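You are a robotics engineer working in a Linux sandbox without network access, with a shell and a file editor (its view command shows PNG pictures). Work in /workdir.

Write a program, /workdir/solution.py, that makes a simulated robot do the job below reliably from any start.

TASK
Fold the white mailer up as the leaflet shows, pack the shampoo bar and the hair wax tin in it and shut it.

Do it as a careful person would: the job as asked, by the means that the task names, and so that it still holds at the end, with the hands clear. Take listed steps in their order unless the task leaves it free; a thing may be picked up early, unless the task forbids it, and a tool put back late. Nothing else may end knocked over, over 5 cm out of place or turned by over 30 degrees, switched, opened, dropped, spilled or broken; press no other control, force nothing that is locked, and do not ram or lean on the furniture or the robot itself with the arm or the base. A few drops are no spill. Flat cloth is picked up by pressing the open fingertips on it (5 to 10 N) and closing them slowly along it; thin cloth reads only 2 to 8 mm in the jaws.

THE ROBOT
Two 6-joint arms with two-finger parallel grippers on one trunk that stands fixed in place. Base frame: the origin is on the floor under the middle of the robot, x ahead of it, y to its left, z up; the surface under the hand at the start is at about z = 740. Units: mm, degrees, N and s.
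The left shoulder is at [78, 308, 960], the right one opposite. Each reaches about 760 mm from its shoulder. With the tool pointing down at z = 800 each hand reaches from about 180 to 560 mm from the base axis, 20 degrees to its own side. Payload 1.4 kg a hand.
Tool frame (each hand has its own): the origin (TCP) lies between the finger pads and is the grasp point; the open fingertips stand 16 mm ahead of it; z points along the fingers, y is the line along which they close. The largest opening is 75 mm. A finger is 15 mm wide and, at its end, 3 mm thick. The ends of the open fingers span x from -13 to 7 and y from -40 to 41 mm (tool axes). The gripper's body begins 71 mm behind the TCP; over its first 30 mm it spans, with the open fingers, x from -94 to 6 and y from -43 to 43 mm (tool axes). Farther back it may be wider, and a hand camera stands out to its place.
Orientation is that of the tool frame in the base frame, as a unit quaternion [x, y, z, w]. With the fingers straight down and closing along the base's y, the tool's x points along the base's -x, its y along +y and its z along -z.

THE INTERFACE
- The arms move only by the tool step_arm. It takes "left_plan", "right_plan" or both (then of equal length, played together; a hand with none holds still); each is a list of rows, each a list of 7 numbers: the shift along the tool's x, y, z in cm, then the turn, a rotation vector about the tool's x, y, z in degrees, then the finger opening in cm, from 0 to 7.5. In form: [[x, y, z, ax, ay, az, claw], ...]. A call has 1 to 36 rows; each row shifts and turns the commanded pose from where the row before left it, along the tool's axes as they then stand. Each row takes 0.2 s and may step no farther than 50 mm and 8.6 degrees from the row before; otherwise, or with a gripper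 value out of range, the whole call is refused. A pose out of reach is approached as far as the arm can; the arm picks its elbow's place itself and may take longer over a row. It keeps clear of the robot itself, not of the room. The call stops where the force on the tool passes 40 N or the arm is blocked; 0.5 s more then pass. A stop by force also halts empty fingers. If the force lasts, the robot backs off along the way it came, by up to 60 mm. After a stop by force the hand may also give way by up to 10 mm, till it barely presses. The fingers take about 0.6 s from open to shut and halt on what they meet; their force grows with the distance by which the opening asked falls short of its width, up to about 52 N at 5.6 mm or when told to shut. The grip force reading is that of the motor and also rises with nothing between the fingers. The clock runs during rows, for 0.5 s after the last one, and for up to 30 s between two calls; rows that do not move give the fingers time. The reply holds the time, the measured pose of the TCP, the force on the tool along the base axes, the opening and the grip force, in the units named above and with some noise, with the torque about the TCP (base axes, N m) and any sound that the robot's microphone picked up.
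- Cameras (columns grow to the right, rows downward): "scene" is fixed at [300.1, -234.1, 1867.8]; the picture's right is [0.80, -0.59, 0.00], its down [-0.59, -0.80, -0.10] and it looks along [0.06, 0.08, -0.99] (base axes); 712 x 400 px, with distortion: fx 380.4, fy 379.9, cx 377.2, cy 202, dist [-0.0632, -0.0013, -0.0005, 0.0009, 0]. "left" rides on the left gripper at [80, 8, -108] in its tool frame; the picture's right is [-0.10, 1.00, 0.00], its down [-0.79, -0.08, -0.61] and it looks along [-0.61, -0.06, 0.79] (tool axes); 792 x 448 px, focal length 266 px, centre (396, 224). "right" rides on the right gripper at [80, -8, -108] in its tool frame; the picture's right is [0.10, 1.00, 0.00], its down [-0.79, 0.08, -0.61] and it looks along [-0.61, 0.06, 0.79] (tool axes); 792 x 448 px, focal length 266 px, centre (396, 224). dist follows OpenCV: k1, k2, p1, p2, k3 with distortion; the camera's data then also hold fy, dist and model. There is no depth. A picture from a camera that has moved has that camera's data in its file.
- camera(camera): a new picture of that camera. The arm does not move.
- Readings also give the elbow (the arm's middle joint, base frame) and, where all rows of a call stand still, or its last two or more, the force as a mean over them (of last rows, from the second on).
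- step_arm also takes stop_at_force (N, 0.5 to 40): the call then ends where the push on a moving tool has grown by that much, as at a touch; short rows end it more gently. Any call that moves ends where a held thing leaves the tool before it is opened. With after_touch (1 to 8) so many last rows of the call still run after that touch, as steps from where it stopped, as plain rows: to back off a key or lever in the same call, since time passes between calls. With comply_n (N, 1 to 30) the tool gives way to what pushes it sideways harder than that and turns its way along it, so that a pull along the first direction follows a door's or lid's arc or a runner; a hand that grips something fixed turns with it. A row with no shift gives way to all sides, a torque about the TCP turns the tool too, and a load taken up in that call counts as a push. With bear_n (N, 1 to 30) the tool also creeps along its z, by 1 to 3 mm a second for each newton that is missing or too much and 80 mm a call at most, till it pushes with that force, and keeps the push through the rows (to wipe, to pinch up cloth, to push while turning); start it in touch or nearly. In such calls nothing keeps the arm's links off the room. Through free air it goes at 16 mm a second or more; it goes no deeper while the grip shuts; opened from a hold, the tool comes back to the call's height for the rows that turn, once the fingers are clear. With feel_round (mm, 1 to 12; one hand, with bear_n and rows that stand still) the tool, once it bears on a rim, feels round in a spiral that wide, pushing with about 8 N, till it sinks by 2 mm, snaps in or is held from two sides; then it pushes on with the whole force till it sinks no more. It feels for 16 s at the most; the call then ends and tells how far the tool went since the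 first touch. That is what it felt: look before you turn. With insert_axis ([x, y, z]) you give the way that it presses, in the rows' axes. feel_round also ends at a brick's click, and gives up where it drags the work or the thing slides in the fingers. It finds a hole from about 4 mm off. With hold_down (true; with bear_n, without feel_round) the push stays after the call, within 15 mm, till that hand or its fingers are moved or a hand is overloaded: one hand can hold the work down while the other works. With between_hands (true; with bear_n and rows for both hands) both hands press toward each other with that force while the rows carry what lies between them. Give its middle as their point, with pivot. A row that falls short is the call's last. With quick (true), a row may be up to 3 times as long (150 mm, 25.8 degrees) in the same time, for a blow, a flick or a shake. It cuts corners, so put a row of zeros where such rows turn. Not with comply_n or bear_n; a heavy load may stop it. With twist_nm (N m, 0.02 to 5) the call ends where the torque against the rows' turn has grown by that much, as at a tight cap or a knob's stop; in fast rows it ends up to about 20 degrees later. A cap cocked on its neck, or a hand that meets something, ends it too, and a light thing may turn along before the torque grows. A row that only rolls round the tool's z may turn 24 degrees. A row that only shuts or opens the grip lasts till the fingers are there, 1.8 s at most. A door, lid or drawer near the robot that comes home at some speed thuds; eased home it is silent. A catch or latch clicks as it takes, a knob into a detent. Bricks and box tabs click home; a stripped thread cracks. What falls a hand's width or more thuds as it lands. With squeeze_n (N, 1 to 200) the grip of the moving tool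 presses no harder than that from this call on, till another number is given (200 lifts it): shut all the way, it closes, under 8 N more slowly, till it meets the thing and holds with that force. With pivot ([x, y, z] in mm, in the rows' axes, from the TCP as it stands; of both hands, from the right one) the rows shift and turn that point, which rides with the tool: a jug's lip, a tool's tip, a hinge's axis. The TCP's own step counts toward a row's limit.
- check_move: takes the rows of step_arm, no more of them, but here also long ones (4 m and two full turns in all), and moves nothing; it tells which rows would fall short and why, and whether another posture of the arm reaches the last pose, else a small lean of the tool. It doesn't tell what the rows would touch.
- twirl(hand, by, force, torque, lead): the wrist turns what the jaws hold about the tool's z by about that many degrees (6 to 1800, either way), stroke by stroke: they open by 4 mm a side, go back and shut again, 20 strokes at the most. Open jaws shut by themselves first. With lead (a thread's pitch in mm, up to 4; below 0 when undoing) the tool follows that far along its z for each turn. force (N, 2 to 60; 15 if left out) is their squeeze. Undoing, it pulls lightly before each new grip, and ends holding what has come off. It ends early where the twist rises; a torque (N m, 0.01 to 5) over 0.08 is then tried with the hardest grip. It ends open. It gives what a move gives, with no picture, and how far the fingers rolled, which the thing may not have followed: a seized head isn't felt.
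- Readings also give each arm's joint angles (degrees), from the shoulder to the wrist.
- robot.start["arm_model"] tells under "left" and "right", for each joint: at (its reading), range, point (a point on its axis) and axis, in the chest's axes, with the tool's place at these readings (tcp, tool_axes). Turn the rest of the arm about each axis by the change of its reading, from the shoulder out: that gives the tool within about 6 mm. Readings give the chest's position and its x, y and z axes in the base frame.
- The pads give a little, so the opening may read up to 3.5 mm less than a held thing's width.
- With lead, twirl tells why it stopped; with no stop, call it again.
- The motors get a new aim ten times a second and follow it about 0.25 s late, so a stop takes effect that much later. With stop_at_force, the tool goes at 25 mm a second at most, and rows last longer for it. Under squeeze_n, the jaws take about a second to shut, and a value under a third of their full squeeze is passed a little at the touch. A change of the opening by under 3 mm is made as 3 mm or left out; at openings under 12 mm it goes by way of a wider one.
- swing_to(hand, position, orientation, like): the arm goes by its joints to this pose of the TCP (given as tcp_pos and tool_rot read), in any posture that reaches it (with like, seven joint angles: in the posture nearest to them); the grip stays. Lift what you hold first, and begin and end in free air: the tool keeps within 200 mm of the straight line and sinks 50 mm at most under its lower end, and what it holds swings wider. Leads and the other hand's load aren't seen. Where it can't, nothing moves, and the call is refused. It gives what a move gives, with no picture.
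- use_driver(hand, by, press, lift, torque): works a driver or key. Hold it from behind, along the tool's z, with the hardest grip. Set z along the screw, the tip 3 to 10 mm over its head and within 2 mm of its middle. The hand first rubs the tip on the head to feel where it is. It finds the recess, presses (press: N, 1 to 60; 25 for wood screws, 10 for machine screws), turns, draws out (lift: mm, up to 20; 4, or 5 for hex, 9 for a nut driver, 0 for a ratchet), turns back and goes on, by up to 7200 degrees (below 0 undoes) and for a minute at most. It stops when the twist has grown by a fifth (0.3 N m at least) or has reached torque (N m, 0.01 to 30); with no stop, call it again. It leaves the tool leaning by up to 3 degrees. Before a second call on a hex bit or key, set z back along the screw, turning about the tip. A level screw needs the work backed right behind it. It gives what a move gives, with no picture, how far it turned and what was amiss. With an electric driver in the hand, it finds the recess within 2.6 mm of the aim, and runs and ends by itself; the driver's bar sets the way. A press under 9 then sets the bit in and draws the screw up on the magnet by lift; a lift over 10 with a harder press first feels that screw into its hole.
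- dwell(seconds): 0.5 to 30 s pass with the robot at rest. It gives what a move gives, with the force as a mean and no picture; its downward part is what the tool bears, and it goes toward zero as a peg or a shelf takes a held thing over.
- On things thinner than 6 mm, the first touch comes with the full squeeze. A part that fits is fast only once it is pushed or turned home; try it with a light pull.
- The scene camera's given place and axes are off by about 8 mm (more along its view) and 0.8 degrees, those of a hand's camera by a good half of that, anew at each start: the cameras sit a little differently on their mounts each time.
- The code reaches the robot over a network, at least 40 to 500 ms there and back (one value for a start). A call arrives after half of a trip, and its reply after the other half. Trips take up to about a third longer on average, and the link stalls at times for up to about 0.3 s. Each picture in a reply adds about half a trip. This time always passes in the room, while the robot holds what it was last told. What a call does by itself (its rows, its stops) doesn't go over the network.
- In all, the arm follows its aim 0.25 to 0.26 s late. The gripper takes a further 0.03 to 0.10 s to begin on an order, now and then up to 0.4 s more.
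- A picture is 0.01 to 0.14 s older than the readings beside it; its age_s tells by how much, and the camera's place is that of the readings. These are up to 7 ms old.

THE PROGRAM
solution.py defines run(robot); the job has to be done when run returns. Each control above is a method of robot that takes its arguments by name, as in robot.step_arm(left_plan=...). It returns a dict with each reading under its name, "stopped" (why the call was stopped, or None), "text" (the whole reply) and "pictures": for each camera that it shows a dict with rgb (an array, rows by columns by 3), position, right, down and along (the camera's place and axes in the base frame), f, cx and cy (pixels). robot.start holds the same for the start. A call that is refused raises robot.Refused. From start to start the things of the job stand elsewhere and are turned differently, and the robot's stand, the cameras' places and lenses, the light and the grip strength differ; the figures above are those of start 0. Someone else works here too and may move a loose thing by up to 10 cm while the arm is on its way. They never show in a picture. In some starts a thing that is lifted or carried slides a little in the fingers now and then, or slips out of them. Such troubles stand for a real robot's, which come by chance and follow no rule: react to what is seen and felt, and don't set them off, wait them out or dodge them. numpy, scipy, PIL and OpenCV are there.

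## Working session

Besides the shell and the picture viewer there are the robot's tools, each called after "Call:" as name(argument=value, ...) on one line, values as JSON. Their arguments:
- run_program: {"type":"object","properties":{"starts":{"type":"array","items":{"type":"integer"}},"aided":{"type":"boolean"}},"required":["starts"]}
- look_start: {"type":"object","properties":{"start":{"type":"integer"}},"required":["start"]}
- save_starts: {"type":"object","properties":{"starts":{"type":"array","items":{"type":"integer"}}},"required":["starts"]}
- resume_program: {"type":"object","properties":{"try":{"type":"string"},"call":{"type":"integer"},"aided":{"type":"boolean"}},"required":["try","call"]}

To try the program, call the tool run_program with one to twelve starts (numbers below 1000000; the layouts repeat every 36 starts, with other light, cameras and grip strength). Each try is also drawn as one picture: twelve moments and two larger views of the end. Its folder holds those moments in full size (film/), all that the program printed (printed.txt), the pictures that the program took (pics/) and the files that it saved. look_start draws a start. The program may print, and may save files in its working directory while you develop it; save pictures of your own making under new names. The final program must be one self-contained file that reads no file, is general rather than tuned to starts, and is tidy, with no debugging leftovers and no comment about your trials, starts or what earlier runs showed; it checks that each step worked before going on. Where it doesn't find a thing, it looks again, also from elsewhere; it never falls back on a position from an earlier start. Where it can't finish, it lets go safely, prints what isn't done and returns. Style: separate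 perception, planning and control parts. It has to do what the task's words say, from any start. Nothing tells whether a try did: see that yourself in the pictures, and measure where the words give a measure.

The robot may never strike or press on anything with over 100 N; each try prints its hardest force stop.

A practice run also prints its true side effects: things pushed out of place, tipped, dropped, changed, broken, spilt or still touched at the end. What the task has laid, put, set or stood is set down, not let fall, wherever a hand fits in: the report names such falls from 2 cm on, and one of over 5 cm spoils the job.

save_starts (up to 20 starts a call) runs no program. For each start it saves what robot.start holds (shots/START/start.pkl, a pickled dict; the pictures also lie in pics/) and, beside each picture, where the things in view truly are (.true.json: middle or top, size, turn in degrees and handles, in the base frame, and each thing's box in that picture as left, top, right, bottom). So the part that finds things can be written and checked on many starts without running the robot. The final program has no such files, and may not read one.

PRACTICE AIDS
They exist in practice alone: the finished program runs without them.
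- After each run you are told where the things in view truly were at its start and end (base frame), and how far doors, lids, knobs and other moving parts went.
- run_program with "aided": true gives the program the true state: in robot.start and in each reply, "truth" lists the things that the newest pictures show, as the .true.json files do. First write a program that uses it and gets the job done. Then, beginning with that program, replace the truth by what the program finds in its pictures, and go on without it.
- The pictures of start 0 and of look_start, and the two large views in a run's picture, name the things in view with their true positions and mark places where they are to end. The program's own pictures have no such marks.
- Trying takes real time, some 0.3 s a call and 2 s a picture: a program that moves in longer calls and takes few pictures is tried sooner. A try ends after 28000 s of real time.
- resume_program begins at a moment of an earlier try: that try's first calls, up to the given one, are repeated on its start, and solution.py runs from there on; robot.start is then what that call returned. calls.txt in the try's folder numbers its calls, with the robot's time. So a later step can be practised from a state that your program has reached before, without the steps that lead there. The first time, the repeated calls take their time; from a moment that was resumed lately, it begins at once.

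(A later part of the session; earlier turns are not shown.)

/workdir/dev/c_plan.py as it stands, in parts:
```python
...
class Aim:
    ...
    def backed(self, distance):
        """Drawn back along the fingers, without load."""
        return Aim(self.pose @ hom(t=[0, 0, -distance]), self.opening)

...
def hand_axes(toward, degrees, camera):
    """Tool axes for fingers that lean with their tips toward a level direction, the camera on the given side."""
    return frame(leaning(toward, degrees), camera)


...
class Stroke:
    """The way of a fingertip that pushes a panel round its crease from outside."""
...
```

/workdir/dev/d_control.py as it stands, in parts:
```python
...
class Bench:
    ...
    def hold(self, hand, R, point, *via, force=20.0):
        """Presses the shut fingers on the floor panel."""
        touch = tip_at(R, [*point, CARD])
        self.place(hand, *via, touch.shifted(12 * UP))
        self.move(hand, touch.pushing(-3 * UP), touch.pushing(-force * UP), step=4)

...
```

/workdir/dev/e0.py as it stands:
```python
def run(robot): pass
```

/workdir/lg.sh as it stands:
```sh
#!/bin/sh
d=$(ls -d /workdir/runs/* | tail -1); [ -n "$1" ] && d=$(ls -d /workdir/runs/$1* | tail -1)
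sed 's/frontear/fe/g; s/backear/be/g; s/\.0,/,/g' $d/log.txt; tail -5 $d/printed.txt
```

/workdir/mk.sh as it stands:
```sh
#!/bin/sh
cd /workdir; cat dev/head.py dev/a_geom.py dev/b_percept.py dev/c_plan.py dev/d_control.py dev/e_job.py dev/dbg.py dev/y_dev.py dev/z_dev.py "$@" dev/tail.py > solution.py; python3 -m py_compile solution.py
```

```bash
cd /workdir; cat dev/d_control.py dev/e_job.py
```

```text
# ---------------------------------------------------------------- control

class Arm:
    """One arm's command, and what has been learnt about how its soft, sticky joints follow it."""
    STIFFNESS = 1000 * np.array([80, 80, 80, 11, 11.5, 10])
    CENTRE = np.array([350.0, 0.0, 800.0])
    FRICTION, SAG = slice(6, 12), slice(12, 18)
    SAG_SIGMA = np.radians(0.15)

    def __init__(self, chain):
        self.chain = chain
        self.x = np.r_[np.zeros(6), np.radians([0.25] * 6), np.zeros(6)]
        self.P = np.diag(np.r_[np.zeros(6), np.radians([0.07] * 6), [self.SAG_SIGMA] * 6] ** 2)
        self.command = self.q = self.way = self.aim = None

    def start_over(self, reading, aim):
        """Takes the place where the hand stands as its command, which is then known only roughly."""
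        self.command, self.q, self.way, self.aim = reading.pose, reading.q, np.zeros(6), aim
        spread = np.linalg.inv(self.lever(reading.pose)) @ self.chain.jacobian(reading.q) * np.radians(0.45)
        self.P[:6] = self.P[:, :6] = 0
        self.P[:6, :6] = spread @ spread.T

    def lever(self, pose):
        """How a small shift and turn about CENTRE moves a pose."""
        A = np.eye(6)
        A[:3, 3:] = np.cross(np.eye(3), pose[:3, 3] - self.CENTRE).T
        return A

    def command_for(self, pose, q, way, load):
        """What to ask of the joints so that they come to a pose, moving the given way and under a load."""
        lead = way * self.x[self.FRICTION] - self.x[self.SAG] + self.chain.jacobian(q).T @ load / self.STIFFNESS
        return self.chain.forward(q + lead) @ inv(self.chain.forward(q)) @ pose

    def advance(self, aim, command, q, way):
        keep = np.exp(-np.degrees(np.abs(q - self.q).max()) / 40)
        self.x[self.SAG] *= keep
        self.P[self.SAG] *= keep
        self.P[:, self.SAG] *= keep
        self.P[self.SAG, self.SAG] += (1 - keep ** 2) * self.SAG_SIGMA ** 2 * np.eye(6)
        self.aim, self.command, self.q, self.way = aim, command, q, way

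    def learn(self, reading):
        """Learns from where the free hand has come to rest."""
        J = self.chain.jacobian(reading.q)
        H = np.hstack([self.lever(reading.pose), -J * self.way, J])
        off = np.r_[reading.pose[:3, 3] - self.command[:3, 3], logr(reading.pose[:3, :3] @ self.command[:3, :3].T)]
        residual = off - H @ self.x
        noise = np.radians(0.08 + 0.15 * (1 - np.abs(self.way)))
        S = H @ self.P @ H.T + (J * noise ** 2) @ J.T + np.diag([0.02] * 3 + [1e-6] * 3)
        if residual @ np.linalg.solve(S, residual) > 60:
            return
        gain = self.P @ H.T @ np.linalg.inv(S)
        self.x += gain @ residual
        self.P -= gain @ H @ self.P
        R = rotv(self.x[3:6])
        self.command = hom(R, self.x[:3] + self.CENTRE - R @ self.CENTRE) @ self.command
        self.x[:6] = 0


class Rig:
    """The arms and cameras, moved and read in true poses."""

    def __init__(self, robot):
        self.robot = robot
        self.chains = {h: Chain(robot.start, h) for h in HANDS}
        self.belief = Belief(self.chains)
        self.arms = {h: Arm(self.chains[h]) for h in HANDS}
        self.take(robot.start)
        for hand in HANDS:
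            self.arms[hand].start_over(self.readings[hand], Aim(self.tool(hand), self.readings[hand].opening))

    def take(self, reply):
        self.readings = {h: Reading(reply, h) for h in HANDS}

    def tool(self, hand):
        """Where the hand is."""
        return self.belief.tool(hand, self.readings[hand].pose, self.readings[hand].q)

    def aim(self, hand):
        return self.arms[hand].aim

    def look(self, camera):
        return View(camera, self.robot.camera(camera=camera)['pictures'][camera], self.readings)

    def next_row(self, hand, last, aim):
        """The row that leads on to an aim, and the state after it: aim, command, joint angles, their way."""
        _, command, q, way = last
        pose, q_new, _ = self.belief.reading_for(hand, aim.pose, q)
        way = np.clip(way + np.degrees(q_new - q) / 0.1, -1, 1)
        D = inv(command) @ self.arms[hand].command_for(pose, q_new, way, aim.load)
        spin = logr(D[:3, :3])
        spin *= min(1, np.radians(8.5) / (np.linalg.norm(spin) + 1e-12))
        shift = D[:3, 3] * min(1, 49 / (np.linalg.norm(D[:3, 3]) + 1e-12))
        row = [float(v) for v in (*shift / 10, *np.degrees(spin), np.clip(aim.opening, 0, 75) / 10)]
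        return row, (aim, command @ hom(rotv(spin), shift), q_new, way)

    def rows(self, paths, step, swing):
        """Cuts paths of equal length into short steps: for each hand a list of rows with the states after them."""
        rows = {h: [(None, (a.aim, a.command, a.q, a.way))] for h, a in self.arms.items() if h in paths}
        for goals in zip(*paths.values()):
            legs = {h: (rows[h][-1][1][0], goal) for h, goal in zip(paths, goals)}
            n = 1
            for begin, goal in legs.values():
                far, turned = apart(begin.pose, goal.pose)
                n = max(n, far / step, turned / swing, np.abs(goal.load - begin.load)[:3].max() / 1.5)
            n = int(np.ceil(n))
            for h, (begin, goal) in legs.items():
                for i in range(n):
                    rows[h].append(self.next_row(h, rows[h][-1][1], begin.toward(goal, (i + 1) / n)))
        return {h: r[1:] for h, r in rows.items()}

    def play(self, paths, step=20.0, swing=6.0, rest=0, free=False, **options):
        """Takes the hands through lists of aims of equal length; tells whether they got through."""
        rows = self.rows(paths, step, swing)
        for r in rows.values():
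            r += [([0.0] * 6 + r[-1][0][6:], r[-1][1])] * (rest + free)
        for i in range(0, len(next(iter(rows.values()))), 36):
            part = {h: r[i:i + 36] for h, r in rows.items()}
            reply = self.robot.step_arm(**{h + '_plan': [row for row, _ in r] for h, r in part.items()}, **options)
            self.take(reply)
            for h, r in part.items():
                self.arms[h].advance(*r[-1][1])
            if reply['stopped'] or 'short' in reply['text']:
                for h in rows:
                    self.arms[h].start_over(self.readings[h], Aim(self.tool(h), self.aim(h).opening))
                return False
        if free:
            for h in rows:
                self.arms[h].learn(self.readings[h])
        return True

    def move(self, hand, *aims, **options):
        return self.play({hand: aims}, **options)

    def place(self, hand, *aims, within=1.0, **options):
        """Moves a free hand, and corrects it till its fingertips are that near (mm) to the last aim."""
        through = self.move(hand, *aims, free=True, **options)
        for _ in range(3):
            if not through or np.linalg.norm(apply(self.tool(hand), TIP) - apply(aims[-1].pose, TIP)) < within:
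                break
            self.arms[hand].q = self.readings[hand].q
            through = self.move(hand, aims[-1], free=True)
        return through

    def compliance(self, hand, direction, tip=TIP):
        """How far (mm) a point of the hand gives for each newton along a direction."""
        wrench = self.aim(hand).pushing(direction, tip).load
        torques = self.chains[hand].jacobian(self.arms[hand].q).T @ wrench
        return torques @ (torques / Arm.STIFFNESS)


class Bench:
    """Handling of the mailer, in its own frame."""

    def __init__(self, rig):
        self.rig, self.belief = rig, rig.belief

    def frame(self):
        x, y, _, _, _, yaw = self.belief.x[Belief.BOX]
        return level_pose(x, y, np.degrees(yaw))

    def axis(self, direction):
        """The level axis of the mailer that is nearest to a direction of the base frame."""
        local = self.frame()[:3, :3].T @ direction
        return max((X, -X, Y, -Y), key=lambda a: a @ local)

    def aim(self, hand):
        return self.rig.aim(hand).within(inv(self.frame()))

    def tip(self, hand, tip=TIP):
        return apply(inv(self.frame()) @ self.rig.tool(hand), tip)

    def move(self, hand, *aims, **options):
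        return self.rig.move(hand, *[a.within(self.frame()) for a in aims], **options)

    def place(self, hand, *aims, **options):
        return self.rig.place(hand, *[a.within(self.frame()) for a in aims], **options)

    def park(self, *hands):
        self.rig.play({h: [Aim(hom(frame(-UP, -X), [330, SIDE[h] * 340, 920]), self.rig.aim(h).opening)]
                       for h in hands}, step=40, swing=8, free=True)

    def hold(self, hand, R, point, *via, force=20.0):
        """Presses the shut fingers on the floor panel."""
        touch = tip_at(R, [*point, CARD])
        self.place(hand, *via, touch.shifted(12 * UP))
        self.move(hand, touch.pushing(-3 * UP), touch.pushing(-force * UP), step=4)

    def let_go(self, hand, *via):
        eased = self.aim(hand).backed(0)
        self.move(hand, eased, eased.shifted(12 * UP), step=6)
        self.move(hand, *via, free=True)

    def bend(self, hand, stroke, first, peak, moment, first_moment=0.0):
        """Pushes a panel round till the fingertip tells that it is at the peak; returns that angle and the moment."""
        self.move(hand, *stroke.aims(first, peak, first_moment, moment), step=8)
        for _ in range(6):
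            angle = stroke.angle_at(self.tip(hand))
            if angle > peak - 1.5:
                break
            push = self.frame()[:3, :3] @ panel_axes(stroke.panel, stroke.state(peak))[1]
            force = 0.8 * np.radians(peak - angle) * stroke.radius / self.rig.compliance(hand, push)
            moment += np.clip(force, 0.5, 2.5) * stroke.radius
            self.move(hand, stroke.aim(peak, moment))
        return stroke.angle_at(self.tip(hand)), moment

    def drag(self, goal, on_table):
        """Slides the flat blank toward a goal with two fingertips; tells whether any grip would do it."""
        now = self.frame()
        done, hand, grip = plan_drag(self.rig.chains, now, goal, on_table)
        if done <= 0:
            return False
        self.place(hand, grip.shifted(70 * UP), grip.shifted(12 * UP), step=30, within=3)
        pressed = grip.pushing(-7 * UP)
        self.move(hand, grip.pushing(-2 * UP), pressed, step=4)
        held = inv(self.rig.tool(hand)) @ now
        path = [pressed.within(blank_between(now, goal, u)) for u in np.linspace(0, done, 13)[1:]]
        self.rig.move(hand, *path, step=10, swing=4)
        T = self.rig.tool(hand) @ held
        self.belief.place_box(T[0, 3], T[1, 3], np.degrees(np.arctan2(T[1, 0], T[0, 0])), 8, 4)
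        self.let_go(hand, grip.shifted(90 * UP))
        self.park(hand)
        return True


# ---------------------------------------------------------------- the job

class Job(Bench):
    UPRIGHT = 86.0

    def prise(self, hand, panel, edge, offset, bends, camera, top, push):
        """Lifts a flat edge by friction against one finger, so far that the crease keeps a little of the bend."""
        out = np.array([*PANELS[panel][2], 0.0])
        end = list(bends)[-1]
        point = out * edge + np.abs(np.cross(out, UP)) * offset - UP * CARD / 2
        hinge = Stroke(panel, 1, offset, None, {}).hinge
        R = hand_axes(-out, 7, camera)
        tip = finger_tip(R, 70, out)
        at = tip_at(R, on_panel(end, point, {}), 70, tip)
        self.place(hand, at.shifted(12 * out + 50 * UP), at.shifted(7 * out + 10 * UP))
        self.glance(hand)
        path = [at.shifted(6 * out + UP), at.shifted(6 * out).pushing(-3 * UP, tip),
                at.pushing(-2 * out - 3 * UP, tip), at.pushing(-push * out - 2 * UP, tip)]
        self.move(hand, *path, step=3)
        path = []
        for angle in np.linspace(0, top, 9)[1:]:
            strain = min(angle / 18, 1)
            state = {panel: angle, **{name: strain * most for name, most in bends.items()}}
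            place = on_panel(end, point, state)
            chord = unit(place - hinge)
            aim = tip_at(rotv(0.7 * logr(panel_poses(state)[end][:3, :3])) @ R, place, 70, tip)
            path.append(aim.pushing(-push * chord + 2.0 * strain * unit(UP - chord * chord[2]), tip))
        self.move(hand, *path, step=6); show(self.rig, hand, tip, 'prised')
        self.move(hand, *path[-2::-1], at.shifted(4 * UP), at.shifted(20 * out + 15 * UP), step=10)

    def get_under(self, hand, stroke, edge):
        """Slides the shut fingers under a raised edge."""
        out = np.array([*PANELS[stroke.panel][2], 0.0])
        under = tip_at(stroke.axes(0), [*stroke.point[:2], 1.5])
        before = edge - stroke.point @ out
        self.place(hand, under.shifted((before + 30) * out + 30 * UP), under.shifted((before + 12) * out + 6 * UP))
        self.move(hand, under.shifted((before + 8) * out), under, step=4)

    def set_upright(self, hand, stroke, angle, moment):
        """Bends a wall past upright, a little more each time, till it springs back to upright."""
        peak = 112.0
        for _ in range(5):
            reached, moment = self.bend(hand, stroke, angle, peak, moment); show(self.rig, hand, TIP, 'peak %.0f reached %.0f M %.0f' % (peak, reached, moment))
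            angle = max(0.45 * reached + 8, 68)
            self.move(hand, *stroke.aims(peak, angle, moment, 0), step=10)
            rest = self.see_angle(stroke.panel, 0.6 * reached)
            if rest > self.UPRIGHT - 2.5:
                return True
            peak = min(reached + (self.UPRIGHT - rest) / (rest / reached + 0.1), 152)
        return False

    def raise_back(self):
        near = self.axis(-X)
        pusher, holder = ('right', 'left') if self.axis(-Y) @ Y > 0 else ('left', 'right')
        R = hand_axes(Y, 52, near)
        self.hold(holder, R, (0, -25), tip_at(R, [0, -70, 70]), force=22)
        self.prise(pusher, 'back', 265.7, 0, {'lid': 12, 'tuck': 4}, near, 30, 4.5)
        self.see_angle('back', 3)
        self.checkpoint()
        axes = lambda angle: hand_axes(-Y, np.interp(angle, [30, 75, 110], [46, 55, 48]), near)
        far = Stroke('back', 206, 0, axes, {})
        self.get_under(pusher, far, 265.7)
        self.move(pusher, *far.aims(2, 20, 0, 300), *far.aims(20, 108, 300, 300), step=12); show(self.rig, pusher, TIP, 'far')
        self.move(pusher, *far.aims(108, 74, 300, 0), step=15)
        stroke = Stroke('back', 50, 0, axes, {})
        self.belief.expect(3, back=74)
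        self.move(pusher, stroke.aim(74), step=12); show(self.rig, pusher, TIP, 'slid')
        self.checkpoint()
        self.set_upright(pusher, stroke, 74, 130)
        self.move(pusher, self.aim(pusher).shifted(60 * Y))
        self.let_go(holder, tip_at(R, [0, -70, 70]))

    def raise_front(self):
        near = self.axis(-X)
        holder, pusher = ('right', 'left') if self.axis(-Y) @ Y > 0 else ('left', 'right')
        angles = self.belief.angles()
        up, normal = panel_axes('tuck', angles)
        R = frame(-up * np.cos(0.4) - near * np.sin(0.4), near)
        grip = tip_at(R, on_panel('tuck', [0, 243, 0], angles), 30)
        self.place(holder, grip.backed(60).shifted(60 * Y), grip.backed(45), grip, within=2)
        self.move(holder, grip.opened(0), squeeze_n=15, rest=4); show(self.rig, holder, TIP, 'pinch')
        tipped = [grip.opened(0).within(about(-X, a, [0, 53, 0])) for a in (6, 12, 18)]
        self.move(holder, *tipped, step=10); show(self.rig, holder, TIP, 'tipped')
        stroke = Stroke('front', 51, 20 * near[0], lambda angle: hand_axes(Y, 48, near), {})
        self.get_under(pusher, stroke, 112); show(self.rig, pusher, TIP, 'under')
        self.move(holder, *tipped[1::-1], grip.opened(0), step=10)
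        self.move(holder, grip, rest=2)
        R, x = hand_axes(-near, 25, near), 20 * near[0]
        over = [tip_at(hand_axes(-near, 40, near), [x, y, 235]) for y in (70, 0)] + [tip_at(R, [x, -4, 70])]
        self.hold(holder, R, (x, 6), grip.backed(35), *over, force=24)
        self.see_angle('front', 5)
        self.glance(holder, pusher, loose=(4, 2))
        self.checkpoint()
        self.move(pusher, *stroke.aims(5, 20, 0, 280), *stroke.aims(20, 70, 280, 250), step=8); show(self.rig, pusher, TIP, 'mid')
        self.set_upright(pusher, stroke, 70, 150)
        self.move(pusher, self.aim(pusher).shifted(-50 * Y + 30 * UP))
        self.let_go(holder, *over[::-1])
```

```bash
cd /workdir; cat dev/y_dev.py dev/z_dev.py dev/dry.py dev/e5.py dev/head.py dev/tail.py dev/dbg.py dev/mo.py 2>/dev/null
```

```text
# ================================================================ DEV HARNESS
import pickle, os, time, glob
LOGF = open('log.txt', 'w') if '/runs/' in os.getcwd() else None
def log(*a):
    print(*a, file=LOGF, flush=True)
def say(*a):
    log(*a); print(*a)
np.set_printoptions(suppress=True, precision=1, linewidth=200)
DATA = []
class Spy:
    def __init__(s, robot, n=0):
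        s._r = robot; s.n = n; s.start = robot.start; s.Refused = robot.Refused; s.truth = robot.start.get('truth', []); s.t = 0; s.last = robot.start
        s.txt = open('texts.txt', 'w')
    def __getattr__(s, name):
        f = getattr(s._r, name)
        def g(**kw):
            r = f(**kw); s.n += 1
            print(s.n, name, {k: (len(v) if k.endswith('plan') else v) for k, v in kw.items()}, '\n', r['text'], file=s.txt, flush=True)
            if r.get('truth'): s.truth = r['truth']
            if 't' in r: s.t = r['t']; s.last = r
            s.reply = r
            return r
        return g
SHORT = {'front wall':'front','back wall':'back','lid':'lid','tuck flap':'tuck'}
for w, c in (('right','R'),('left','L')):
    SHORT.update({w+' outer wall':'outer'+c, w+' wall top':'top'+c, w+' inner wall':'inner'+c, w+' back ear':'backear'+c, w+' front ear':'frontear'+c, w+' lid wing':'wing'+c})
def truth_of(spy):
    ang = {}; box = None
    for t in spy.truth:
        n = t['name'].replace('white mailer', '').strip()
        if n == '': box = (*t['centre'], t['yaw'], t['tilt'])
        elif n in SHORT: ang[SHORT[n]] = t['now']
    return box, ang
def tr(rig):
    box, ang = truth_of(rig.robot)
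    return 'T%s ' % (list(box) if box else '') + ' '.join('%s=%.0f' % kv for kv in ang.items() if abs(kv[1]) > 0.6)
def be(rig):
    B = rig.belief; b = B.x[B.BOX]
    return 'B[%.1f %.1f %.1f yaw %.1f tilt %.1f] ' % (*b[:3], wrap(np.degrees(b[5])), np.degrees(np.hypot(b[3], b[4]))) + ' '.join('%s=%.0f' % kv for kv in B.angles().items() if abs(kv[1]) > 0.6)
def keep(rig, obj=None):
    spy = rig.robot; rig.robot = None
    pickle.dump((rig, obj), open('ck_%d.pkl' % spy.n, 'wb')); rig.robot = spy
    log('checkpoint', spy.n)
def restore(robot, run, call):
    rig, obj = pickle.load(open(glob.glob('/workdir/runs/%s*/ck_%d.pkl' % (run, call))[0], 'rb'))
    rig.robot = Spy(robot, call)
    return rig, obj
def stash(rig, view):
    """Keeps what is needed to fit this picture again offline."""
    v = dict(view.__dict__); v.pop('blue'); v['rgb'] = np.clip(v['rgb'], 0, 255).astype('uint8')
    pickle.dump((v, rig.belief, truth_of(rig.robot)), open('v_%03d.pkl' % rig.robot.n, 'wb'))
def snap(rig, cam, fit=False, **kw):
    v = rig.look(cam); stash(rig, v); sh = None
    if fit:
        sh = rig.belief.see_mailer(v, **kw); log('  fit', rig.robot.n, cam, 'share %.2f' % sh['all'], be(rig))
    cv2.imwrite('o_%03d.jpg' % rig.robot.n, draw(rig.belief, v))
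    return v
def Mf(rig):
    """mailer frame with z=0 on the table"""
    b = rig.belief.x[rig.belief.BOX]
    return hom(rotv([0, 0, b[5]]), [b[0], b[1], TABLE])
def at_tip(R, p, tip):
    return hom(R, np.asarray(p, float) - R @ np.asarray(tip, float))
def show(rig, h, tip=TIP, tag=''):
    M = inv(Mf(rig)); r = rig.readings[h]
    DATA.append(dict(h=h, tag=tag, qa=rig.arms[h].q.copy(), way=rig.arms[h].way.copy(), cmd=rig.arms[h].command.copy(), q=r.q, pose=r.pose, F=r.force, T=rig.robot.last[h + '_wrist_torque'], tip=tip))
    pickle.dump((DATA, rig.chains), open('d.pkl', 'wb'))
    log('%d t=%.0f %s %s tip' % (rig.robot.n, rig.robot.t, tag, h[0]), apply(M @ rig.tool(h), tip), 'aim', apply(M @ rig.aim(h).pose, tip), 'F', M[:3, :3] @ r.force, 'w%.1f' % r.opening, tr(rig))
def calibrate(rig):
    m = truth_of(rig.robot)[0]
    B = rig.belief; B.place_box(m[0], m[1], m[3], 1, 0.5)
    C = apply(Mf(rig), [0, 30, 0])
    rig.play({h: [Aim(hom(frame([0, 0, -1], [-1, 0, 0]), [300, s * 330, 950]), 75)] for h, s in zip(HANDS, (1, -1))}, step=40, swing=7, free=True)
    for h, s in zip(HANDS, (1, -1)):
        for i, (dx, dy, z, zx, zy, a) in enumerate([(-60, 60, 900, 0, 0, 0), (-30, 60, 850, 0.2, -0.5, 50), (-60, 130, 800, 0.2, -0.6, 90), (-90, 0, 810, 0.6, 0, -10), (-60, 30, 810, 0.1, -0.1, 40)]):
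            R = frame([zx, zy * s, -1], [-np.cos(np.radians(a)), s * np.sin(np.radians(a)), 0])
            rig.move(h, Aim(hom(R, [C[0] + dx, C[1] + s * dy, z]), 75), step=40, swing=7, free=True)
            v = rig.look(h); stash(rig, v)
            ft = B.see_fingertips(v) if i < 3 else None
            sh = B.see_mailer(v, reaches=(30, 25, 20, 15, 10, 6, 4, 3, 3) if i < 3 else (15, 10, 6, 4, 3, 3))
            log('cal', h, i, ft, 'share %.2f' % sh['all'], be(rig))
            cv2.imwrite('o_%03d.jpg' % rig.robot.n, draw(B, v))
        rig.move(h, Aim(hom(frame([0, 0, -1], [-1, 0, 0]), [300, s * 330, 900]), 75), step=40, swing=7, free=True)
    snap(rig, 'scene', True, reaches=(12, 10, 6, 4, 3, 2))
    for h in HANDS: log(h, np.degrees(B.x[B.PART[h]][:6]), B.x[B.PART[h]][16:19], B.x[B.PART[h]][22:])

from scipy.spatial import ConvexHull, cKDTree
def hull_points(H, step=2.5):
    c = ConvexHull(H); P = []
    for t in H[c.simplices]:
        n = int(max(np.linalg.norm(t - np.roll(t, 1, 0), axis=1)) / step) + 1
        i, j = np.mgrid[:n + 1, :n + 1]; k = i + j <= n
        P.append(t[0] + np.outer(i[k] / n, t[1] - t[0]) + np.outer(j[k] / n, t[2] - t[0]))
    P = np.vstack(P); return P[np.unique(np.round(P / (step * 0.7)), axis=0, return_index=True)[1]], c.equations
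_HC = {}
def hand_model(h, w):
    k = (h, round(w))
    if k not in _HC:
        parts = [hull_points(H) for H in hand_hulls(h, w)]
        P = np.vstack([p for p, _ in parts]); _HC[k] = (P, np.concatenate([[i] * len(p) for i, (p, _) in enumerate(parts)]), cKDTree(P), [e for _, e in parts])
    return _HC[k]
PARTS = ['f%d' % i for i in range(5)] * 2 + ['body', 'wrist', 'stalk', 'cam']
def hand_dist(h, T, w, X):
    P, part, tree, EQ = hand_model(h, w)
    Y = apply(inv(T), X); d, j = tree.query(Y)
    near = np.nonzero(d < 25)[0]
    if len(near):
        ins = np.min([(Y[near] @ E[:, :3].T + E[:, 3]).max(1) for E in EQ], 0)
        d[near] = np.where(ins < 0, ins, d[near])
    i = d.argmin()
    return d[i], PARTS[part[j[i]]], i
def hands_gap(TL, wl, TR, wr):
    P, part = hand_model('right', wr)[:2]
    d, a, i = hand_dist('left', TL, wl, apply(TR, P[::5]))
    return '%.0f %s-%s' % (d, a, PARTS[part[::5][i]])
_G = {n: (lambda g: g[inside(PANELS[n][3], g)])(np.mgrid[-214:215:2.5, -113:267:2.5].reshape(2, -1).T) for n in NAMES}
_G = {n: np.vstack([np.c_[g, np.zeros(len(g))], EDGE_AT[EDGE_PANEL == i]]) for i, (n, g) in enumerate(_G.items())}
def box_gaps(h, T, w, angles, limit=12):
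    """T in the mailer frame with z=0 on the table"""
    out = []; PP = panel_poses(angles)
    for n in NAMES:
        d, a, i = hand_dist(h, T, w, apply(PP[n], _G[n]) + [0, 0, 1.5])
        if d - 1.5 < limit: out.append('%s:%s %.0f' % (n, a, d - 1.5))
    P, part = hand_model(h, w)[:2]; z = apply(T, P)[:, 2]; k = part >= 10
    if z[k].min() < 25: out.append('table:%s %.0f' % (PARTS[part[k][z[k].argmin()]], z[k].min()))
    return ' | '.join(out)
def margins(rig, h, aims):
    q = rig.arms[h].q; last = rig.aim(h); worst = (999, 0, 0)
    for k, a in enumerate(aims):
        for u in (0.25, 0.5, 0.75, 1):
            b = last.toward(a, u)
            pose, q, short = rig.belief.reading_for(h, b.pose, q)
            c = rig.chains[h]; qc = q + c.jacobian(q).T @ b.load / Arm.STIFFNESS
            m = np.degrees(np.minimum(qc - c.limits[:, 0], c.limits[:, 1] - qc))
            worst = min(worst, (m.min() - short, int(m.argmin()) + 1, k))
        last = a
    return worst
_play = Rig.play
def checked_play(rig, paths, *a, **k):
    for h, aims in paths.items():
        w = margins(rig, h, aims)
        if w[0] < 5: log('  !! margin %s %.0f joint %d aim %d' % (h, *w))
    ok = _play(rig, paths, *a, **k)
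    if not ok: log('  !! STOP', rig.robot.n, rig.robot.last['stopped'], [l for l in rig.robot.last['text'].split('\n') if 'short' in l])
    return ok
Rig.play = checked_play
def gaps(rig, angles=None, tag='', limit=8):
    M = inv(Mf(rig)); A = dict(rig.belief.angles()); A.update(truth_of(rig.robot)[1]); A.update(angles or {})
    T = {h: M @ rig.tool(h) for h in HANDS}; w = {h: rig.readings[h].opening for h in HANDS}
    log('   gaps', tag, 'hands', hands_gap(T['left'], w['left'], T['right'], w['right']), *['%s[%s]' % (h[0], box_gaps(h, T[h], w[h], A, limit)) for h in HANDS])
def sync(rig, sigma=1.0):
    rig.belief.expect(sigma, **truth_of(rig.robot)[1])

def _see_angle(self, panel, expected):
    rig = self.rig
    rig.belief.expect(8, **{panel: expected})
    for cam in ('left', 'right', 'scene'):
        v = rig.look(cam); stash(rig, v)
    sync(rig); a = truth_of(rig.robot)[1].get(panel, expected)
    log('  see', rig.robot.n, panel, '%.1f' % a, tr(rig))
    return a
Job.see_angle = _see_angle
Job.checkpoint = lambda self: keep(self.rig)
def true_place(rig, s=1.0):
    m = truth_of(rig.robot)[0]; rig.belief.place_box(m[0], m[1], m[3], s, s / 2)
def _glance(self, *cams, loose=(1, 0.5), **k):
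    self.belief.loosen_box(*loose)
    for c in cams: snap(self.rig, c, True, **k)
Job.glance = _glance
"""Kinematic dry run: prints the smallest joint margin and gaps for every play."""
import sys, pickle; sys.path.insert(0, '/workdir')
import solution as S
from solution import *
def seg(P, a, b):
    d = b - a; u = np.clip((P - a) @ d / (d @ d), 0, 1)
    return np.linalg.norm(P - a - u[:, None] * d, axis=1)
def rod_points(rods): return [(a + np.linspace(0, 1, 12)[:, None] * (b - a), r) for a, b, r in rods]
_G2 = {n: np.vstack([g[::5], EDGE_AT[EDGE_PANEL == NAMES.index(n)]]) for n, g in S._G.items()}
def all_gaps(rig, T, q, w, M, angles, hands):
    out = {}
    PP = panel_poses(angles); pts = {n: apply(M, apply(PP[n], _G2[n]) + [0, 0, 1.5]) for n in NAMES}
    rods = {h: rig.chains[h].rods(q[h]) for h in HANDS}
    cloud = {h: apply(T[h], hand_model(h, w[h])[0][::6]) for h in HANDS}
    for h in hands:
        c = h[0] + ':'
        for n, P in pts.items():
            if np.linalg.norm(P - apply(T[h], [-20, 0, -80]), axis=1).min() < 150:
                d, a, i = hand_dist(h, T[h], w[h], P); out[c + a + '-' + n] = d - 1.5
            out[c + 'rod-' + n] = min((seg(P, a, b) - r).min() for a, b, r in rods[h]) - 1.5
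        part = hand_model(h, w[h])[1][::6]
        out[c + 'body-table'] = cloud[h][part >= 10, 2].min() - TABLE
        box = lambda P: np.linalg.norm(np.maximum(0, np.c_[P[:, 0] - 175, 795 - P[:, 2], P[:, 2] - 925]), axis=1).min()
        out[c + 'beam'] = min([box(cloud[h])] + [box(P) - r for P, r in rod_points(rods[h])]) - 5
    if np.linalg.norm(T['left'][:3, 3] - T['right'][:3, 3]) < 420:
        d, a, i = hand_dist('left', T['left'], w['left'], cloud['right']); out['HANDS ' + a + '-' + PARTS[hand_model('right', w['right'])[1][::6][i]]] = d - 10
        out['RODS'] = min([(seg(cloud[o], a, b) - r).min() for h, o in (HANDS, HANDS[::-1]) for a, b, r in rods[h]] + [(seg(P, a, b) - r - r2).min() for a, b, r in rods['left'] for P, r2 in rod_points(rods['right'])]) - 10
    return out
_aim = Stroke.aim
def aim2(self, angle, moment=0.0):
    a = _aim(self, angle, moment); a.state = self.state(angle); return a
Stroke.aim = aim2
_within = Aim.within
def within2(self, T):
    a = _within(self, T)
    if hasattr(self, 'state'): a.state = self.state
    return a
Aim.within = within2
class Fake:
    n = 0; t = 0
    def __init__(s, start): s.start = start; s.truth = []
    def dwell(s, **k): pass
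class DryRig(Rig):
    limit = 6; quiet = False
    def tool(self, h):
        return self.arms[h].aim.pose if self.arms[h].aim else Rig.tool(self, h)
    def place(self, hand, *aims, within=1.0, **o): return self.move(hand, *aims, **o)
    def play(self, paths, step=20, swing=6, **o):
        import inspect
        names = [f.function for f in inspect.stack()[1:7] if f.function not in ('move', 'place', '<module>', 'play')]
        line = [f.lineno for f in inspect.stack()[1:7] if f.function not in ('move', 'place', '<module>', 'play')][0]
        M = Mf(self); worst = {}; mar = (999,)
        for k, goals in enumerate(zip(*paths.values())):
            begin = {h: self.arms[h].aim for h in paths}
            n = max(1, int(max(max(apart(begin[h].pose, g.pose)[0] / 20, apart(begin[h].pose, g.pose)[1] / 10) for h, g in zip(paths, goals))))
            for i in range(n):
                st = self.belief.angles()
                for h, g in zip(paths, goals):
                    a = begin[h].toward(g, (i + 1) / n); c = self.chains[h]
                    q, short = c.solve(a.pose, self.arms[h].q); self.arms[h].q = q; self.arms[h].aim = a
                    qc = q + c.jacobian(q).T @ a.load / Arm.STIFFNESS
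                    m = np.degrees(np.minimum(qc - c.limits[:, 0], c.limits[:, 1] - qc)); mar = min(mar, (m.min() - short, h[0], int(m.argmin()) + 1, k))
                    if hasattr(g, 'state'):
                        s0 = getattr(begin[h], 'state', g.state)
                        st.update({p: s0.get(p, v) + (v - s0.get(p, v)) * (i + 1) / n for p, v in g.state.items()})
                        if i == n - 1: a.state = g.state
                if not self.quiet:
                    G = all_gaps(self, {h: self.arms[h].aim.pose for h in HANDS}, {h: self.arms[h].q for h in HANDS}, {h: self.arms[h].aim.opening for h in HANDS}, M, st, HANDS if any(hasattr(g, 'state') for g in goals) else paths)
                    for key, d in G.items():
                        if d < self.limit and d < worst.get(key, (99,))[0]: worst[key] = (d, k)
        self.worst_margin = min(getattr(self, 'worst_margin', (999,)), (*mar, names[0] + ':%d' % line))
        if not self.quiet:
            txt = ' '.join('%s %.0f@%d' % (key, *v) for key, v in sorted(worst.items(), key=lambda kv: kv[1]) if not ('f0' in key and v[0] > -3.5))
            if txt or mar[0] < 15: print('%-22s' % ('/'.join(names[:2][::-1]) + ':%d' % line), 'margin %.0f %s j%d@%d |' % mar, txt)
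        return True
def make(x, y, yaw, start=26, **angles):
    rig = DryRig(Fake(pickle.load(open('/workdir/shots/%d/start.pkl' % start, 'rb'))))
    rig.belief.place_box(x, y, yaw, 1, 1); rig.belief.expect(1, **angles)
    job = Job(rig); rig.quiet = True; job.park(*HANDS); rig.quiet = False
    return job
S.show = lambda *a, **k: None
S.log = lambda *a, **k: None
def see(self, panel, expected):
    self.belief.expect(1, **{panel: expected}); return expected
Job.see_angle = see; Job.checkpoint = lambda self: None
Job.glance = lambda self, *a, **k: None
def run(robot):
    rig, _ = restore(robot, '034', 83)
    job = Job(rig); sync(rig)
    job.glance('right', 'left'); log(tr(rig))
    job.raise_front(); log(tr(rig))
    job.park(*HANDS); job.see_angle('front', 85)
    keep(rig)
__name__ = 'prog'
import sys as _s, types as _t
_m = _t.ModuleType('prog'); _m.__dict__.update(globals()); _s.modules['prog'] = _m
def draw(B,view,s=1,hands=True,pts=False,flip=True):
    img=cv2.resize(np.clip(view.rgb[:,:,::-1],0,255).astype('uint8'),None,fx=s,fy=s,interpolation=cv2.INTER_CUBIC)
    Tc=B.camera(view)
    def line(a,b,col):
        if a[2]>20 and b[2]>20:
            u=np.clip((view.pixels(np.array([a,b]))+0.5)*s-0.5,-9000,9000)
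            cv2.line(img,tuple((u[0]*16).astype(int).tolist()),tuple((u[1]*16).astype(int).tolist()),col,1,cv2.LINE_AA,4)
    if pts:
        e=Outline(view,Tc,B.box(),B.angles(),B.robot_depth(view,Tc))
        if len(e.uv):
          off,fd=e.match(view,3)
          for u,f,o,g in zip(e.uv,e.falls,off,fd):
            cv2.circle(img,tuple((((u+0.5)*s-0.5)*16).astype(int).tolist()),20,((0,200,0) if f else (255,120,0)) if g and abs(o)<1.5 else (0,0,255),-1,cv2.LINE_AA,4)
    else:
      PP=panel_poses(B.angles())
      for n in NAMES:
        T=inv(Tc)@B.box()@PP[n]; P=np.array([[x,y,0] for x,y in PANELS[n][3]],float)
        P[:,2]=1.5*np.sign(inv(T)[2,3]); Y=apply(T,P)
        for a,b in zip(Y,np.roll(Y,-1,0)): line(a,b,(0,0,255))
    if hands:
      for h,r in view.readings.items():
        T=inv(Tc)@B.tool(h,r.pose,r.q)
        for H in hand_hulls(h,r.opening)[:None if h!=view.name else 11]:
            Y=apply(T,H)
            if (Y[:,2]>15).all():
                hull=cv2.convexHull((((view.pixels(Y)+0.5)*s-0.5)*16).astype(np.int32)); cv2.polylines(img,[hull],True,(0,255,255),1,cv2.LINE_AA,4)
    return img[::-1,::-1].copy() if flip and view.name!='scene' else img
def tile(ims,f='tmp/a.png',cols=2,w=1584):
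    ims=[cv2.resize(i,(ims[0].shape[1],ims[0].shape[0])) for i in ims]
    while len(ims)%cols: ims.append(np.zeros_like(ims[0]))
    im=np.vstack([np.hstack(ims[i:i+cols]) for i in range(0,len(ims),cols)])
    s=min(1,w/im.shape[1]); cv2.imwrite(f,cv2.resize(im,None,fx=s,fy=s,interpolation=cv2.INTER_AREA))
import sys,glob,cv2,numpy as np,os
run=sorted(glob.glob('/workdir/runs/%s*'%(sys.argv[1] if '_' in sys.argv[1] else '%03d_'%int(sys.argv[1]))))[0]
sel=sys.argv[2:]; cols=2; raw=False
if sel and sel[0]=='raw': raw=True; sel=sel[1:]
if sel and sel[0].startswith('c'): cols=int(sel[0][1:]); sel=sel[1:]
fs=sorted(glob.glob(run+'/o_*.jpg')); num=lambda f:int(os.path.basename(f)[2:-4].split('_')[0])
if sel and ':' in sel[0]:
    a,b=sel[0].split(':'); fs=[f for f in fs if int(a or 0)<=num(f)<=int(b or 9999)]
elif sel: fs=[f for s in sel for f in fs if num(f)==int(s)]
ims=[]
for f in fs:
    i=cv2.imread(f)
    if raw:
        import pickle; sys.path.insert(0,'/workdir')
        g=glob.glob(run+'/pics/%03d_*.png'%num(f))
        if g:
            i=cv2.imread(g[0]); i=i if 'scene' in g[0] else i[::-1,::-1].copy()
    i=cv2.resize(i,(792,448)); cv2.putText(i,str(num(f)),(5,25),0,0.8,(0,0,255),2); ims.append(i)
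while len(ims)%cols: ims.append(np.zeros_like(ims[0]))
im=np.vstack([np.hstack(ims[i:i+cols]) for i in range(0,len(ims),cols)])
s=min(1,1584/im.shape[1]); im=cv2.resize(im,None,fx=s,fy=s,interpolation=cv2.INTER_AREA)
cv2.imwrite('/workdir/tmp/a.png',im); print([num(f) for f in fs])
```

```bash
cd /workdir; cat tmp/d1.py; python3 - <<'E'
import re
s=open('dev/e_job.py').read()
s=s.replace("stroke = Stroke('front', 51, 20 * near[0], lambda angle: hand_axes(Y, 48, near), {})","stroke = Stroke('front', 51, 20 * near[0], lambda angle: hand_axes(Y, np.interp(angle, [90, 130], [48, 57]), near), {})")
s=s.replace("self.hold(holder, R, (x, 6), grip.backed(35), *over, force=24)","self.hold(holder, R, (x, 10), grip.backed(35), *over, force=24)")
open('dev/e_job.py','w').write(s)
E
./mk.sh dev/e0.py; python3 tmp/d1.py
```

```text
exec(open('/workdir/dev/dry.py').read())
job = make(405,0,180,back=85,lid=3); job.raise_front()
raise_front/hold:914   margin 29 r j4@0 | r:body-lid 3@4 r:body-wingR 5@4
raise_front/hold:915   margin 64 r j4@1 | r:body-lid 3@0 r:body-wingR 4@0
raise_front:1047       margin 36 l j5@2 | r:body-lid 3@0 r:body-wingR 4@0
set_upright/bend:924   margin 38 l j5@5 | r:body-lid 3@0 r:body-wingR 4@0
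raise_front/set_upright:998 margin 39 l j5@0 | r:body-lid 3@0 r:body-wingR 4@0
set_upright/bend:924   margin 36 l j5@7 | r:f1-front 0@8 r:body-lid 3@0 r:f2-front 3@7 r:body-wingR 4@0
raise_front/set_upright:998 margin 36 l j5@0 | r:f2-front 3@0 r:body-lid 3@0 r:body-wingR 4@0
set_upright/bend:924   margin 36 l j5@7 | r:f1-front -0@9 r:f2-front 2@8 r:body-lid 3@0 r:body-wingR 4@0
raise_front/set_upright:998 margin 36 l j5@0 | r:f2-front 2@0 r:body-lid 3@0 r:body-wingR 4@0
raise_front/let_go:919 margin 68 r j4@1 | r:body-lid 3@0 r:body-wingR 4@0
```

```bash
cd /workdir; ./mk.sh dev/e5.py
```

```text
(no output)
```

Call:
resume_program(try="034_start26", call=83, aided=true)

```text
start 26: the program ran to its end; ended at 225 s after 52 calls; force stops 0; side effects: none; picture: runs/035_start26/film.png
truly, at the start (base frame, mm): white mailer middle [343.0, -45.0, 741.0], turned -167.0 degrees; shampoo bar middle [443.0, 338.0, 750.0], turned 104.0 degrees; white mailer inside top [344.0, -49.0, 743.0], turned -167.0 degrees; hair wax tin middle [366.0, -389.0, 749.0], turned 51.0 degrees; white mailer front wall middle [325.0, 35.0, 741.0], turned to 0.0 degrees (shut 90.0, open 0.0); white mailer left front ear middle [425.0, 56.0, 741.0], turned to -0.0 degrees (shut 90.0, open 0.0); white mailer right front ear middle [225.0, 12.0, 741.0], turned to -0.0 degrees (shut 90.0, open 0.0); white mailer lid middle [378.0, -203.0, 741.0], turned to -0.0 degrees (shut 90.0, open 0.0); white mailer right lid wing middle [286.0, -224.0, 741.0], turned to 0.0 degrees (shut 90.0, open 0.0); white mailer tuck flap middle [395.0, -278.0, 741.0], turned to -0.0 degrees (shut 90.0, open 0.0); white mailer back wall middle [361.0, -125.0, 741.0], turned to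 -0.0 degrees (shut 90.0, open 0.0); white mailer right back ear middle [260.0, -146.0, 741.0], turned to 0.0 degrees (shut 90.0, open 0.0); white mailer left outer wall middle [454.0, -20.0, 741.0], turned to -0.0 degrees (shut 90.0, open 0.0); white mailer right outer wall middle [232.0, -69.0, 741.0], turned to -0.0 degrees (shut 90.0, open 0.0); white mailer left lid wing middle [470.0, -183.0, 741.0], turned to 0.0 degrees (shut 90.0, open 0.0); white mailer left wall top middle [487.0, -13.0, 741.0], turned to -0.0 degrees (shut 90.0, open 0.0)
truly, at the end (base frame, mm): white mailer middle [391.0, -27.0, 741.0], turned -176.0 degrees; shampoo bar middle [443.0, 338.0, 750.0], turned 104.0 degrees; white mailer inside top [391.0, -31.0, 743.0], turned -176.0 degrees; hair wax tin middle [366.0, -389.0, 749.0], turned 51.0 degrees; white mailer right lid wing middle [301.0, -91.0, 852.0], turned to -0.0 degrees (shut 90.0, open 0.0); white mailer tuck flap middle [395.0, -84.0, 929.0], turned to -1.4 degrees (shut 90.0, open 0.0); white mailer lid middle [395.0, -84.0, 852.0], turned to 6.2 degrees (shut 90.0, open 0.0); white mailer right back ear middle [293.0, -92.0, 770.0], turned to -8.0 degrees (shut 90.0, open 0.0); white mailer back wall middle [395.0, -82.0, 772.0], turned to 84.5 degrees (shut 90.0, open 0.0); white mailer left lid wing middle [489.0, -77.0, 852.0], turned to -0.0 degrees (shut 90.0, open 0.0); white mailer front wall middle [385.0, 54.0, 742.0], turned to 0.0 degrees (shut 90.0, open 0.0); white mailer right front ear middle [283.0, 45.0, 742.0], turned to 0.1 degrees (shut 90.0, open 0.0); white mailer left back ear middle [497.0, -77.0, 770.0], turned to -8.0 degrees (shut 90.0, open 0.0); white mailer right outer wall middle [277.0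, -36.0, 742.0], turned to 0.2 degrees (shut 90.0, open 0.0); white mailer right wall top middle [244.0, -38.0, 742.0], turned to -0.0 degrees (shut 90.0, open 0.0); white mailer left front ear middle [487.0, 61.0, 742.0], turned to 0.0 degrees (shut 90.0, open 0.0)
truly, parts that move: white mailer front wall turns from 90 (shut) to 0 (open) degrees: 0 at the start, 0 to 0.5 on the way, 0 at the end; white mailer left front ear turns from 90 (shut) to 0 (open) degrees: -0 at the start, -0 to -0 on the way, 0 at the end; white mailer right front ear turns from 90 (shut) to 0 (open) degrees: -0 at the start, -0 to 0.1 on the way, 0.1 at the end; white mailer lid turns from 90 (shut) to 0 (open) degrees: -0 at the start, -2.3 to 25.4 on the way, 6.2 at the end; white mailer right lid wing turns from 90 (shut) to 0 (open) degrees: 0 at the start, 0 to 0 on the way, -0 at the end; white mailer tuck flap turns from 90 (shut) to 0 (open) degrees: -0 at the start, -1.7 to 3.8 on the way, -1.4 at the end; white mailer back wall turns from 90 (shut) to 0 (open) degrees: -0 at the start, -0 to 144.9 on the way, 84.5 at the end; white mailer right back ear turns from 90 (shut) to 0 (open) degrees: 0 at the start, -22.2 to 0 on the way, -8 at the end
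```

```bash
cd /workdir; ./lg.sh
```

```text
  fit 84 right share 0.00 B[387.8 -17.8 741.5 yaw -175.1 tilt 0.1] back=84 lid=5 tuck=1 beR=-8 beL=-8
  fit 85 left share 0.43 B[387.8 -17.8 741.5 yaw -175.1 tilt 0.1] back=84 lid=5 tuck=1 beR=-8 beL=-8
T[388, -17, 741, -175, 0] back=84 lid=5 beL=-8 beR=-8 tuck=1
87 t=154 pinch r tip [  0.6  55.9 190.3] aim [ -0.   57.1 192.7] F [6.3 5.5 0. ] w2.7 T[388, -17, 742, -175, 0] tuck=1 lid=6 back=84 beL=-8 beR=-8
88 t=156 tipped r tip [  0.1 116.7 181.7] aim [ -0.  116.4 182. ] F [-4.3 -2.2  0. ] w2.7 T[390, -27, 744, -176, 2] tuck=-2 lid=6 back=72
93 t=164 under l tip [  20.8 -103.     0.8] aim [  20.  -102.5    1.5] F [0.  0.  2.1] w0.0 T[390, -27, 743, -176, 2] tuck=-2 lid=6 back=72 beR=-8
  see 100 front 0.0 T[391, -27, 741, -176, 0] back=84 beR=-8 lid=6 beL=-8
  fit 101 right share 0.00 B[387.8 -17.8 741.5 yaw -175.1 tilt 0.1] back=84 lid=6 tuck=1 beR=-8 beL=-8
  fit 102 left share 0.30 B[387.8 -17.8 741.5 yaw -175.1 tilt 0.1] back=84 lid=6 tuck=1 beR=-8 beL=-8
checkpoint 102
103 t=181 mid l tip [ 18.5 -57.1  63.9] aim [ 20.  -71.8  48.4] F [-0.  -0.4 -2.9] w0.0 T[391, -27, 741, -176, 0] back=84 beR=-8 lid=6 beL=-8
104 t=184 peak 112 reached 115 M 150 l tip [ 22.2 -32.2  49.4] aim [ 20.  -35.2  49.9] F [-2.4 -1.2  0.8] w0.0 T[391, -27, 741, -176, 0] back=84 beR=-8 lid=6 beL=-8
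  see 108 front 0.0 T[391, -27, 741, -176, 0] back=84 beR=-8 lid=6 beL=-8
109 t=189 peak 152 reached 160 M 150 l tip [ 22.8 -10.9  19.2] aim [20.  -7.9 28.1] F [ 1.7 -1.4  1.7] w0.0 T[391, -27, 741, -176, 0] back=84 beR=-8 lid=6 beL=-8
  see 113 front 0.0 T[391, -27, 741, -176, 0] back=84 beR=-8 lid=6 beL=-8
114 t=196 peak 152 reached 160 M 150 l tip [ 22.5 -10.1  19.5] aim [20.  -7.9 28.1] F [ 1.5 -2.   2.5] w0.0 T[391, -27, 741, -176, 0] back=84 beR=-8 lid=6 beL=-8
  see 118 front 0.0 T[391, -27, 741, -176, 0] back=84 beR=-8 lid=6 beL=-8
119 t=202 peak 152 reached 160 M 150 l tip [ 22.2 -10.3  18.9] aim [20.  -7.9 28.1] F [ 2.  -0.8  1.4] w0.0 T[391, -27, 741, -176, 0] back=84 beR=-8 lid=6 beL=-8
  see 123 front 0.0 T[391, -27, 741, -176, 0] back=84 beR=-8 lid=6 beL=-8
124 t=208 peak 152 reached 160 M 150 l tip [23.1 -9.  20. ] aim [20.  -7.9 28.1] F [ 0.6 -0.7  1.4] w0.0 T[391, -27, 741, -176, 0] back=84 beR=-8 lid=6 beL=-8
  see 128 front 0.0 T[391, -27, 741, -176, 0] back=84 beR=-8 lid=6 beL=-8
T[391, -27, 741, -176, 0] tuck=-1 lid=6 back=84 beR=-8
  see 135 front 0.0 T[391, -27, 741, -176, 0] tuck=-1 lid=6 beR=-8 back=84 beL=-8
checkpoint 135
```

```bash
cd /workdir; python3 - <<'E'
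s=open('dev/e_job.py').read()
s=s.replace("for a in (6, 12, 18)]","for a in (10, 20, 30)]")
open('dev/e_job.py','w').write(s)
E
./mk.sh dev/e0.py; python3 tmp/d1.py | head -4; ./mk.sh dev/e5.py; python3 dev/mo.py 35 84 85 101 102
```

```text
raise_front/hold:914   margin 29 r j4@0 | r:body-lid 3@4 r:body-wingR 5@4
raise_front/hold:915   margin 64 r j4@1 | r:body-lid 3@0 r:body-wingR 4@0
raise_front:1047       margin 36 l j5@2 | r:body-lid 3@0 r:body-wingR 4@0
set_upright/bend:924   margin 38 l j5@5 | r:body-lid 3@0 r:body-wingR 4@0
[84, 85, 101, 102]
```

Call:
resume_program(try="034_start26", call=83, aided=true)

```text
start 26: the program ran to its end; ended at 225 s after 52 calls; force stops 0; side effects: none; picture: runs/036_start26/film.png
truly, at the start (base frame, mm): white mailer middle [343.0, -45.0, 741.0], turned -167.0 degrees; shampoo bar middle [443.0, 338.0, 750.0], turned 104.0 degrees; white mailer inside top [344.0, -49.0, 743.0], turned -167.0 degrees; hair wax tin middle [366.0, -389.0, 749.0], turned 51.0 degrees; white mailer front wall middle [325.0, 35.0, 741.0], turned to 0.0 degrees (shut 90.0, open 0.0); white mailer left front ear middle [425.0, 56.0, 741.0], turned to -0.0 degrees (shut 90.0, open 0.0); white mailer right front ear middle [225.0, 12.0, 741.0], turned to -0.0 degrees (shut 90.0, open 0.0); white mailer lid middle [378.0, -203.0, 741.0], turned to -0.0 degrees (shut 90.0, open 0.0); white mailer right lid wing middle [286.0, -224.0, 741.0], turned to 0.0 degrees (shut 90.0, open 0.0); white mailer tuck flap middle [395.0, -278.0, 741.0], turned to -0.0 degrees (shut 90.0, open 0.0); white mailer back wall middle [361.0, -125.0, 741.0], turned to -0.0 degrees (shut 90.0, open 0.0); white mailer right back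 ear middle [260.0, -146.0, 741.0], turned to 0.0 degrees (shut 90.0, open 0.0); white mailer left outer wall middle [454.0, -20.0, 741.0], turned to -0.0 degrees (shut 90.0, open 0.0); white mailer right outer wall middle [232.0, -69.0, 741.0], turned to -0.0 degrees (shut 90.0, open 0.0); white mailer left lid wing middle [470.0, -183.0, 741.0], turned to 0.0 degrees (shut 90.0, open 0.0); white mailer left wall top middle [487.0, -13.0, 741.0], turned to -0.0 degrees (shut 90.0, open 0.0)
truly, at the end (base frame, mm): white mailer middle [390.0, -29.0, 741.0], turned -175.0 degrees; shampoo bar middle [443.0, 338.0, 750.0], turned 104.0 degrees; white mailer inside top [390.0, -33.0, 743.0], turned -175.0 degrees; hair wax tin middle [366.0, -389.0, 749.0], turned 51.0 degrees; white mailer right lid wing middle [300.0, -94.0, 852.0], turned to -0.0 degrees (shut 90.0, open 0.0); white mailer tuck flap middle [394.0, -87.0, 929.0], turned to -0.8 degrees (shut 90.0, open 0.0); white mailer lid middle [394.0, -87.0, 852.0], turned to 6.5 degrees (shut 90.0, open 0.0); white mailer right back ear middle [292.0, -95.0, 770.0], turned to -8.0 degrees (shut 90.0, open 0.0); white mailer back wall middle [394.0, -84.0, 772.0], turned to 83.5 degrees (shut 90.0, open 0.0); white mailer left lid wing middle [488.0, -79.0, 852.0], turned to -0.0 degrees (shut 90.0, open 0.0); white mailer front wall middle [383.0, 53.0, 742.0], turned to 1.0 degrees (shut 90.0, open 0.0); white mailer left back ear middle [496.0, -78.0, 770.0], turned to -8.0 degrees (shut 90.0, open 0.0); white mailer right front ear middle [281.0, 43.0, 742.0], turned to 0.0 degrees (shut 90.0, open 0.0); white mailer right outer wall middle [276.0, -38.0, 742.0], turned to 0.3 degrees (shut 90.0, open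 0.0); white mailer right wall top middle [242.0, -40.0, 742.0], turned to -0.0 degrees (shut 90.0, open 0.0); white mailer left front ear middle [485.0, 60.0, 742.0], turned to 0.0 degrees (shut 90.0, open 0.0)
truly, parts that move: white mailer front wall turns from 90 (shut) to 0 (open) degrees: 0 at the start, 0 to 1 on the way, 1 at the end; white mailer left front ear turns from 90 (shut) to 0 (open) degrees: -0 at the start, -0 to -0 on the way, 0 at the end; white mailer right front ear turns from 90 (shut) to 0 (open) degrees: -0 at the start, -0 to -0 on the way, 0 at the end; white mailer lid turns from 90 (shut) to 0 (open) degrees: -0 at the start, -0 to 6.5 on the way, 6.5 at the end; white mailer right lid wing turns from 90 (shut) to 0 (open) degrees: 0 at the start, 0 to 0 on the way, -0 at the end; white mailer tuck flap turns from 90 (shut) to 0 (open) degrees: -0 at the start, -1.7 to 0.9 on the way, -0.8 at the end; white mailer back wall turns from 90 (shut) to 0 (open) degrees: -0 at the start, -0 to 88.5 on the way, 83.5 at the end; white mailer right back ear turns from 90 (shut) to 0 (open) degrees: 0 at the start, -8 to 0 on the way, -8 at the end
```

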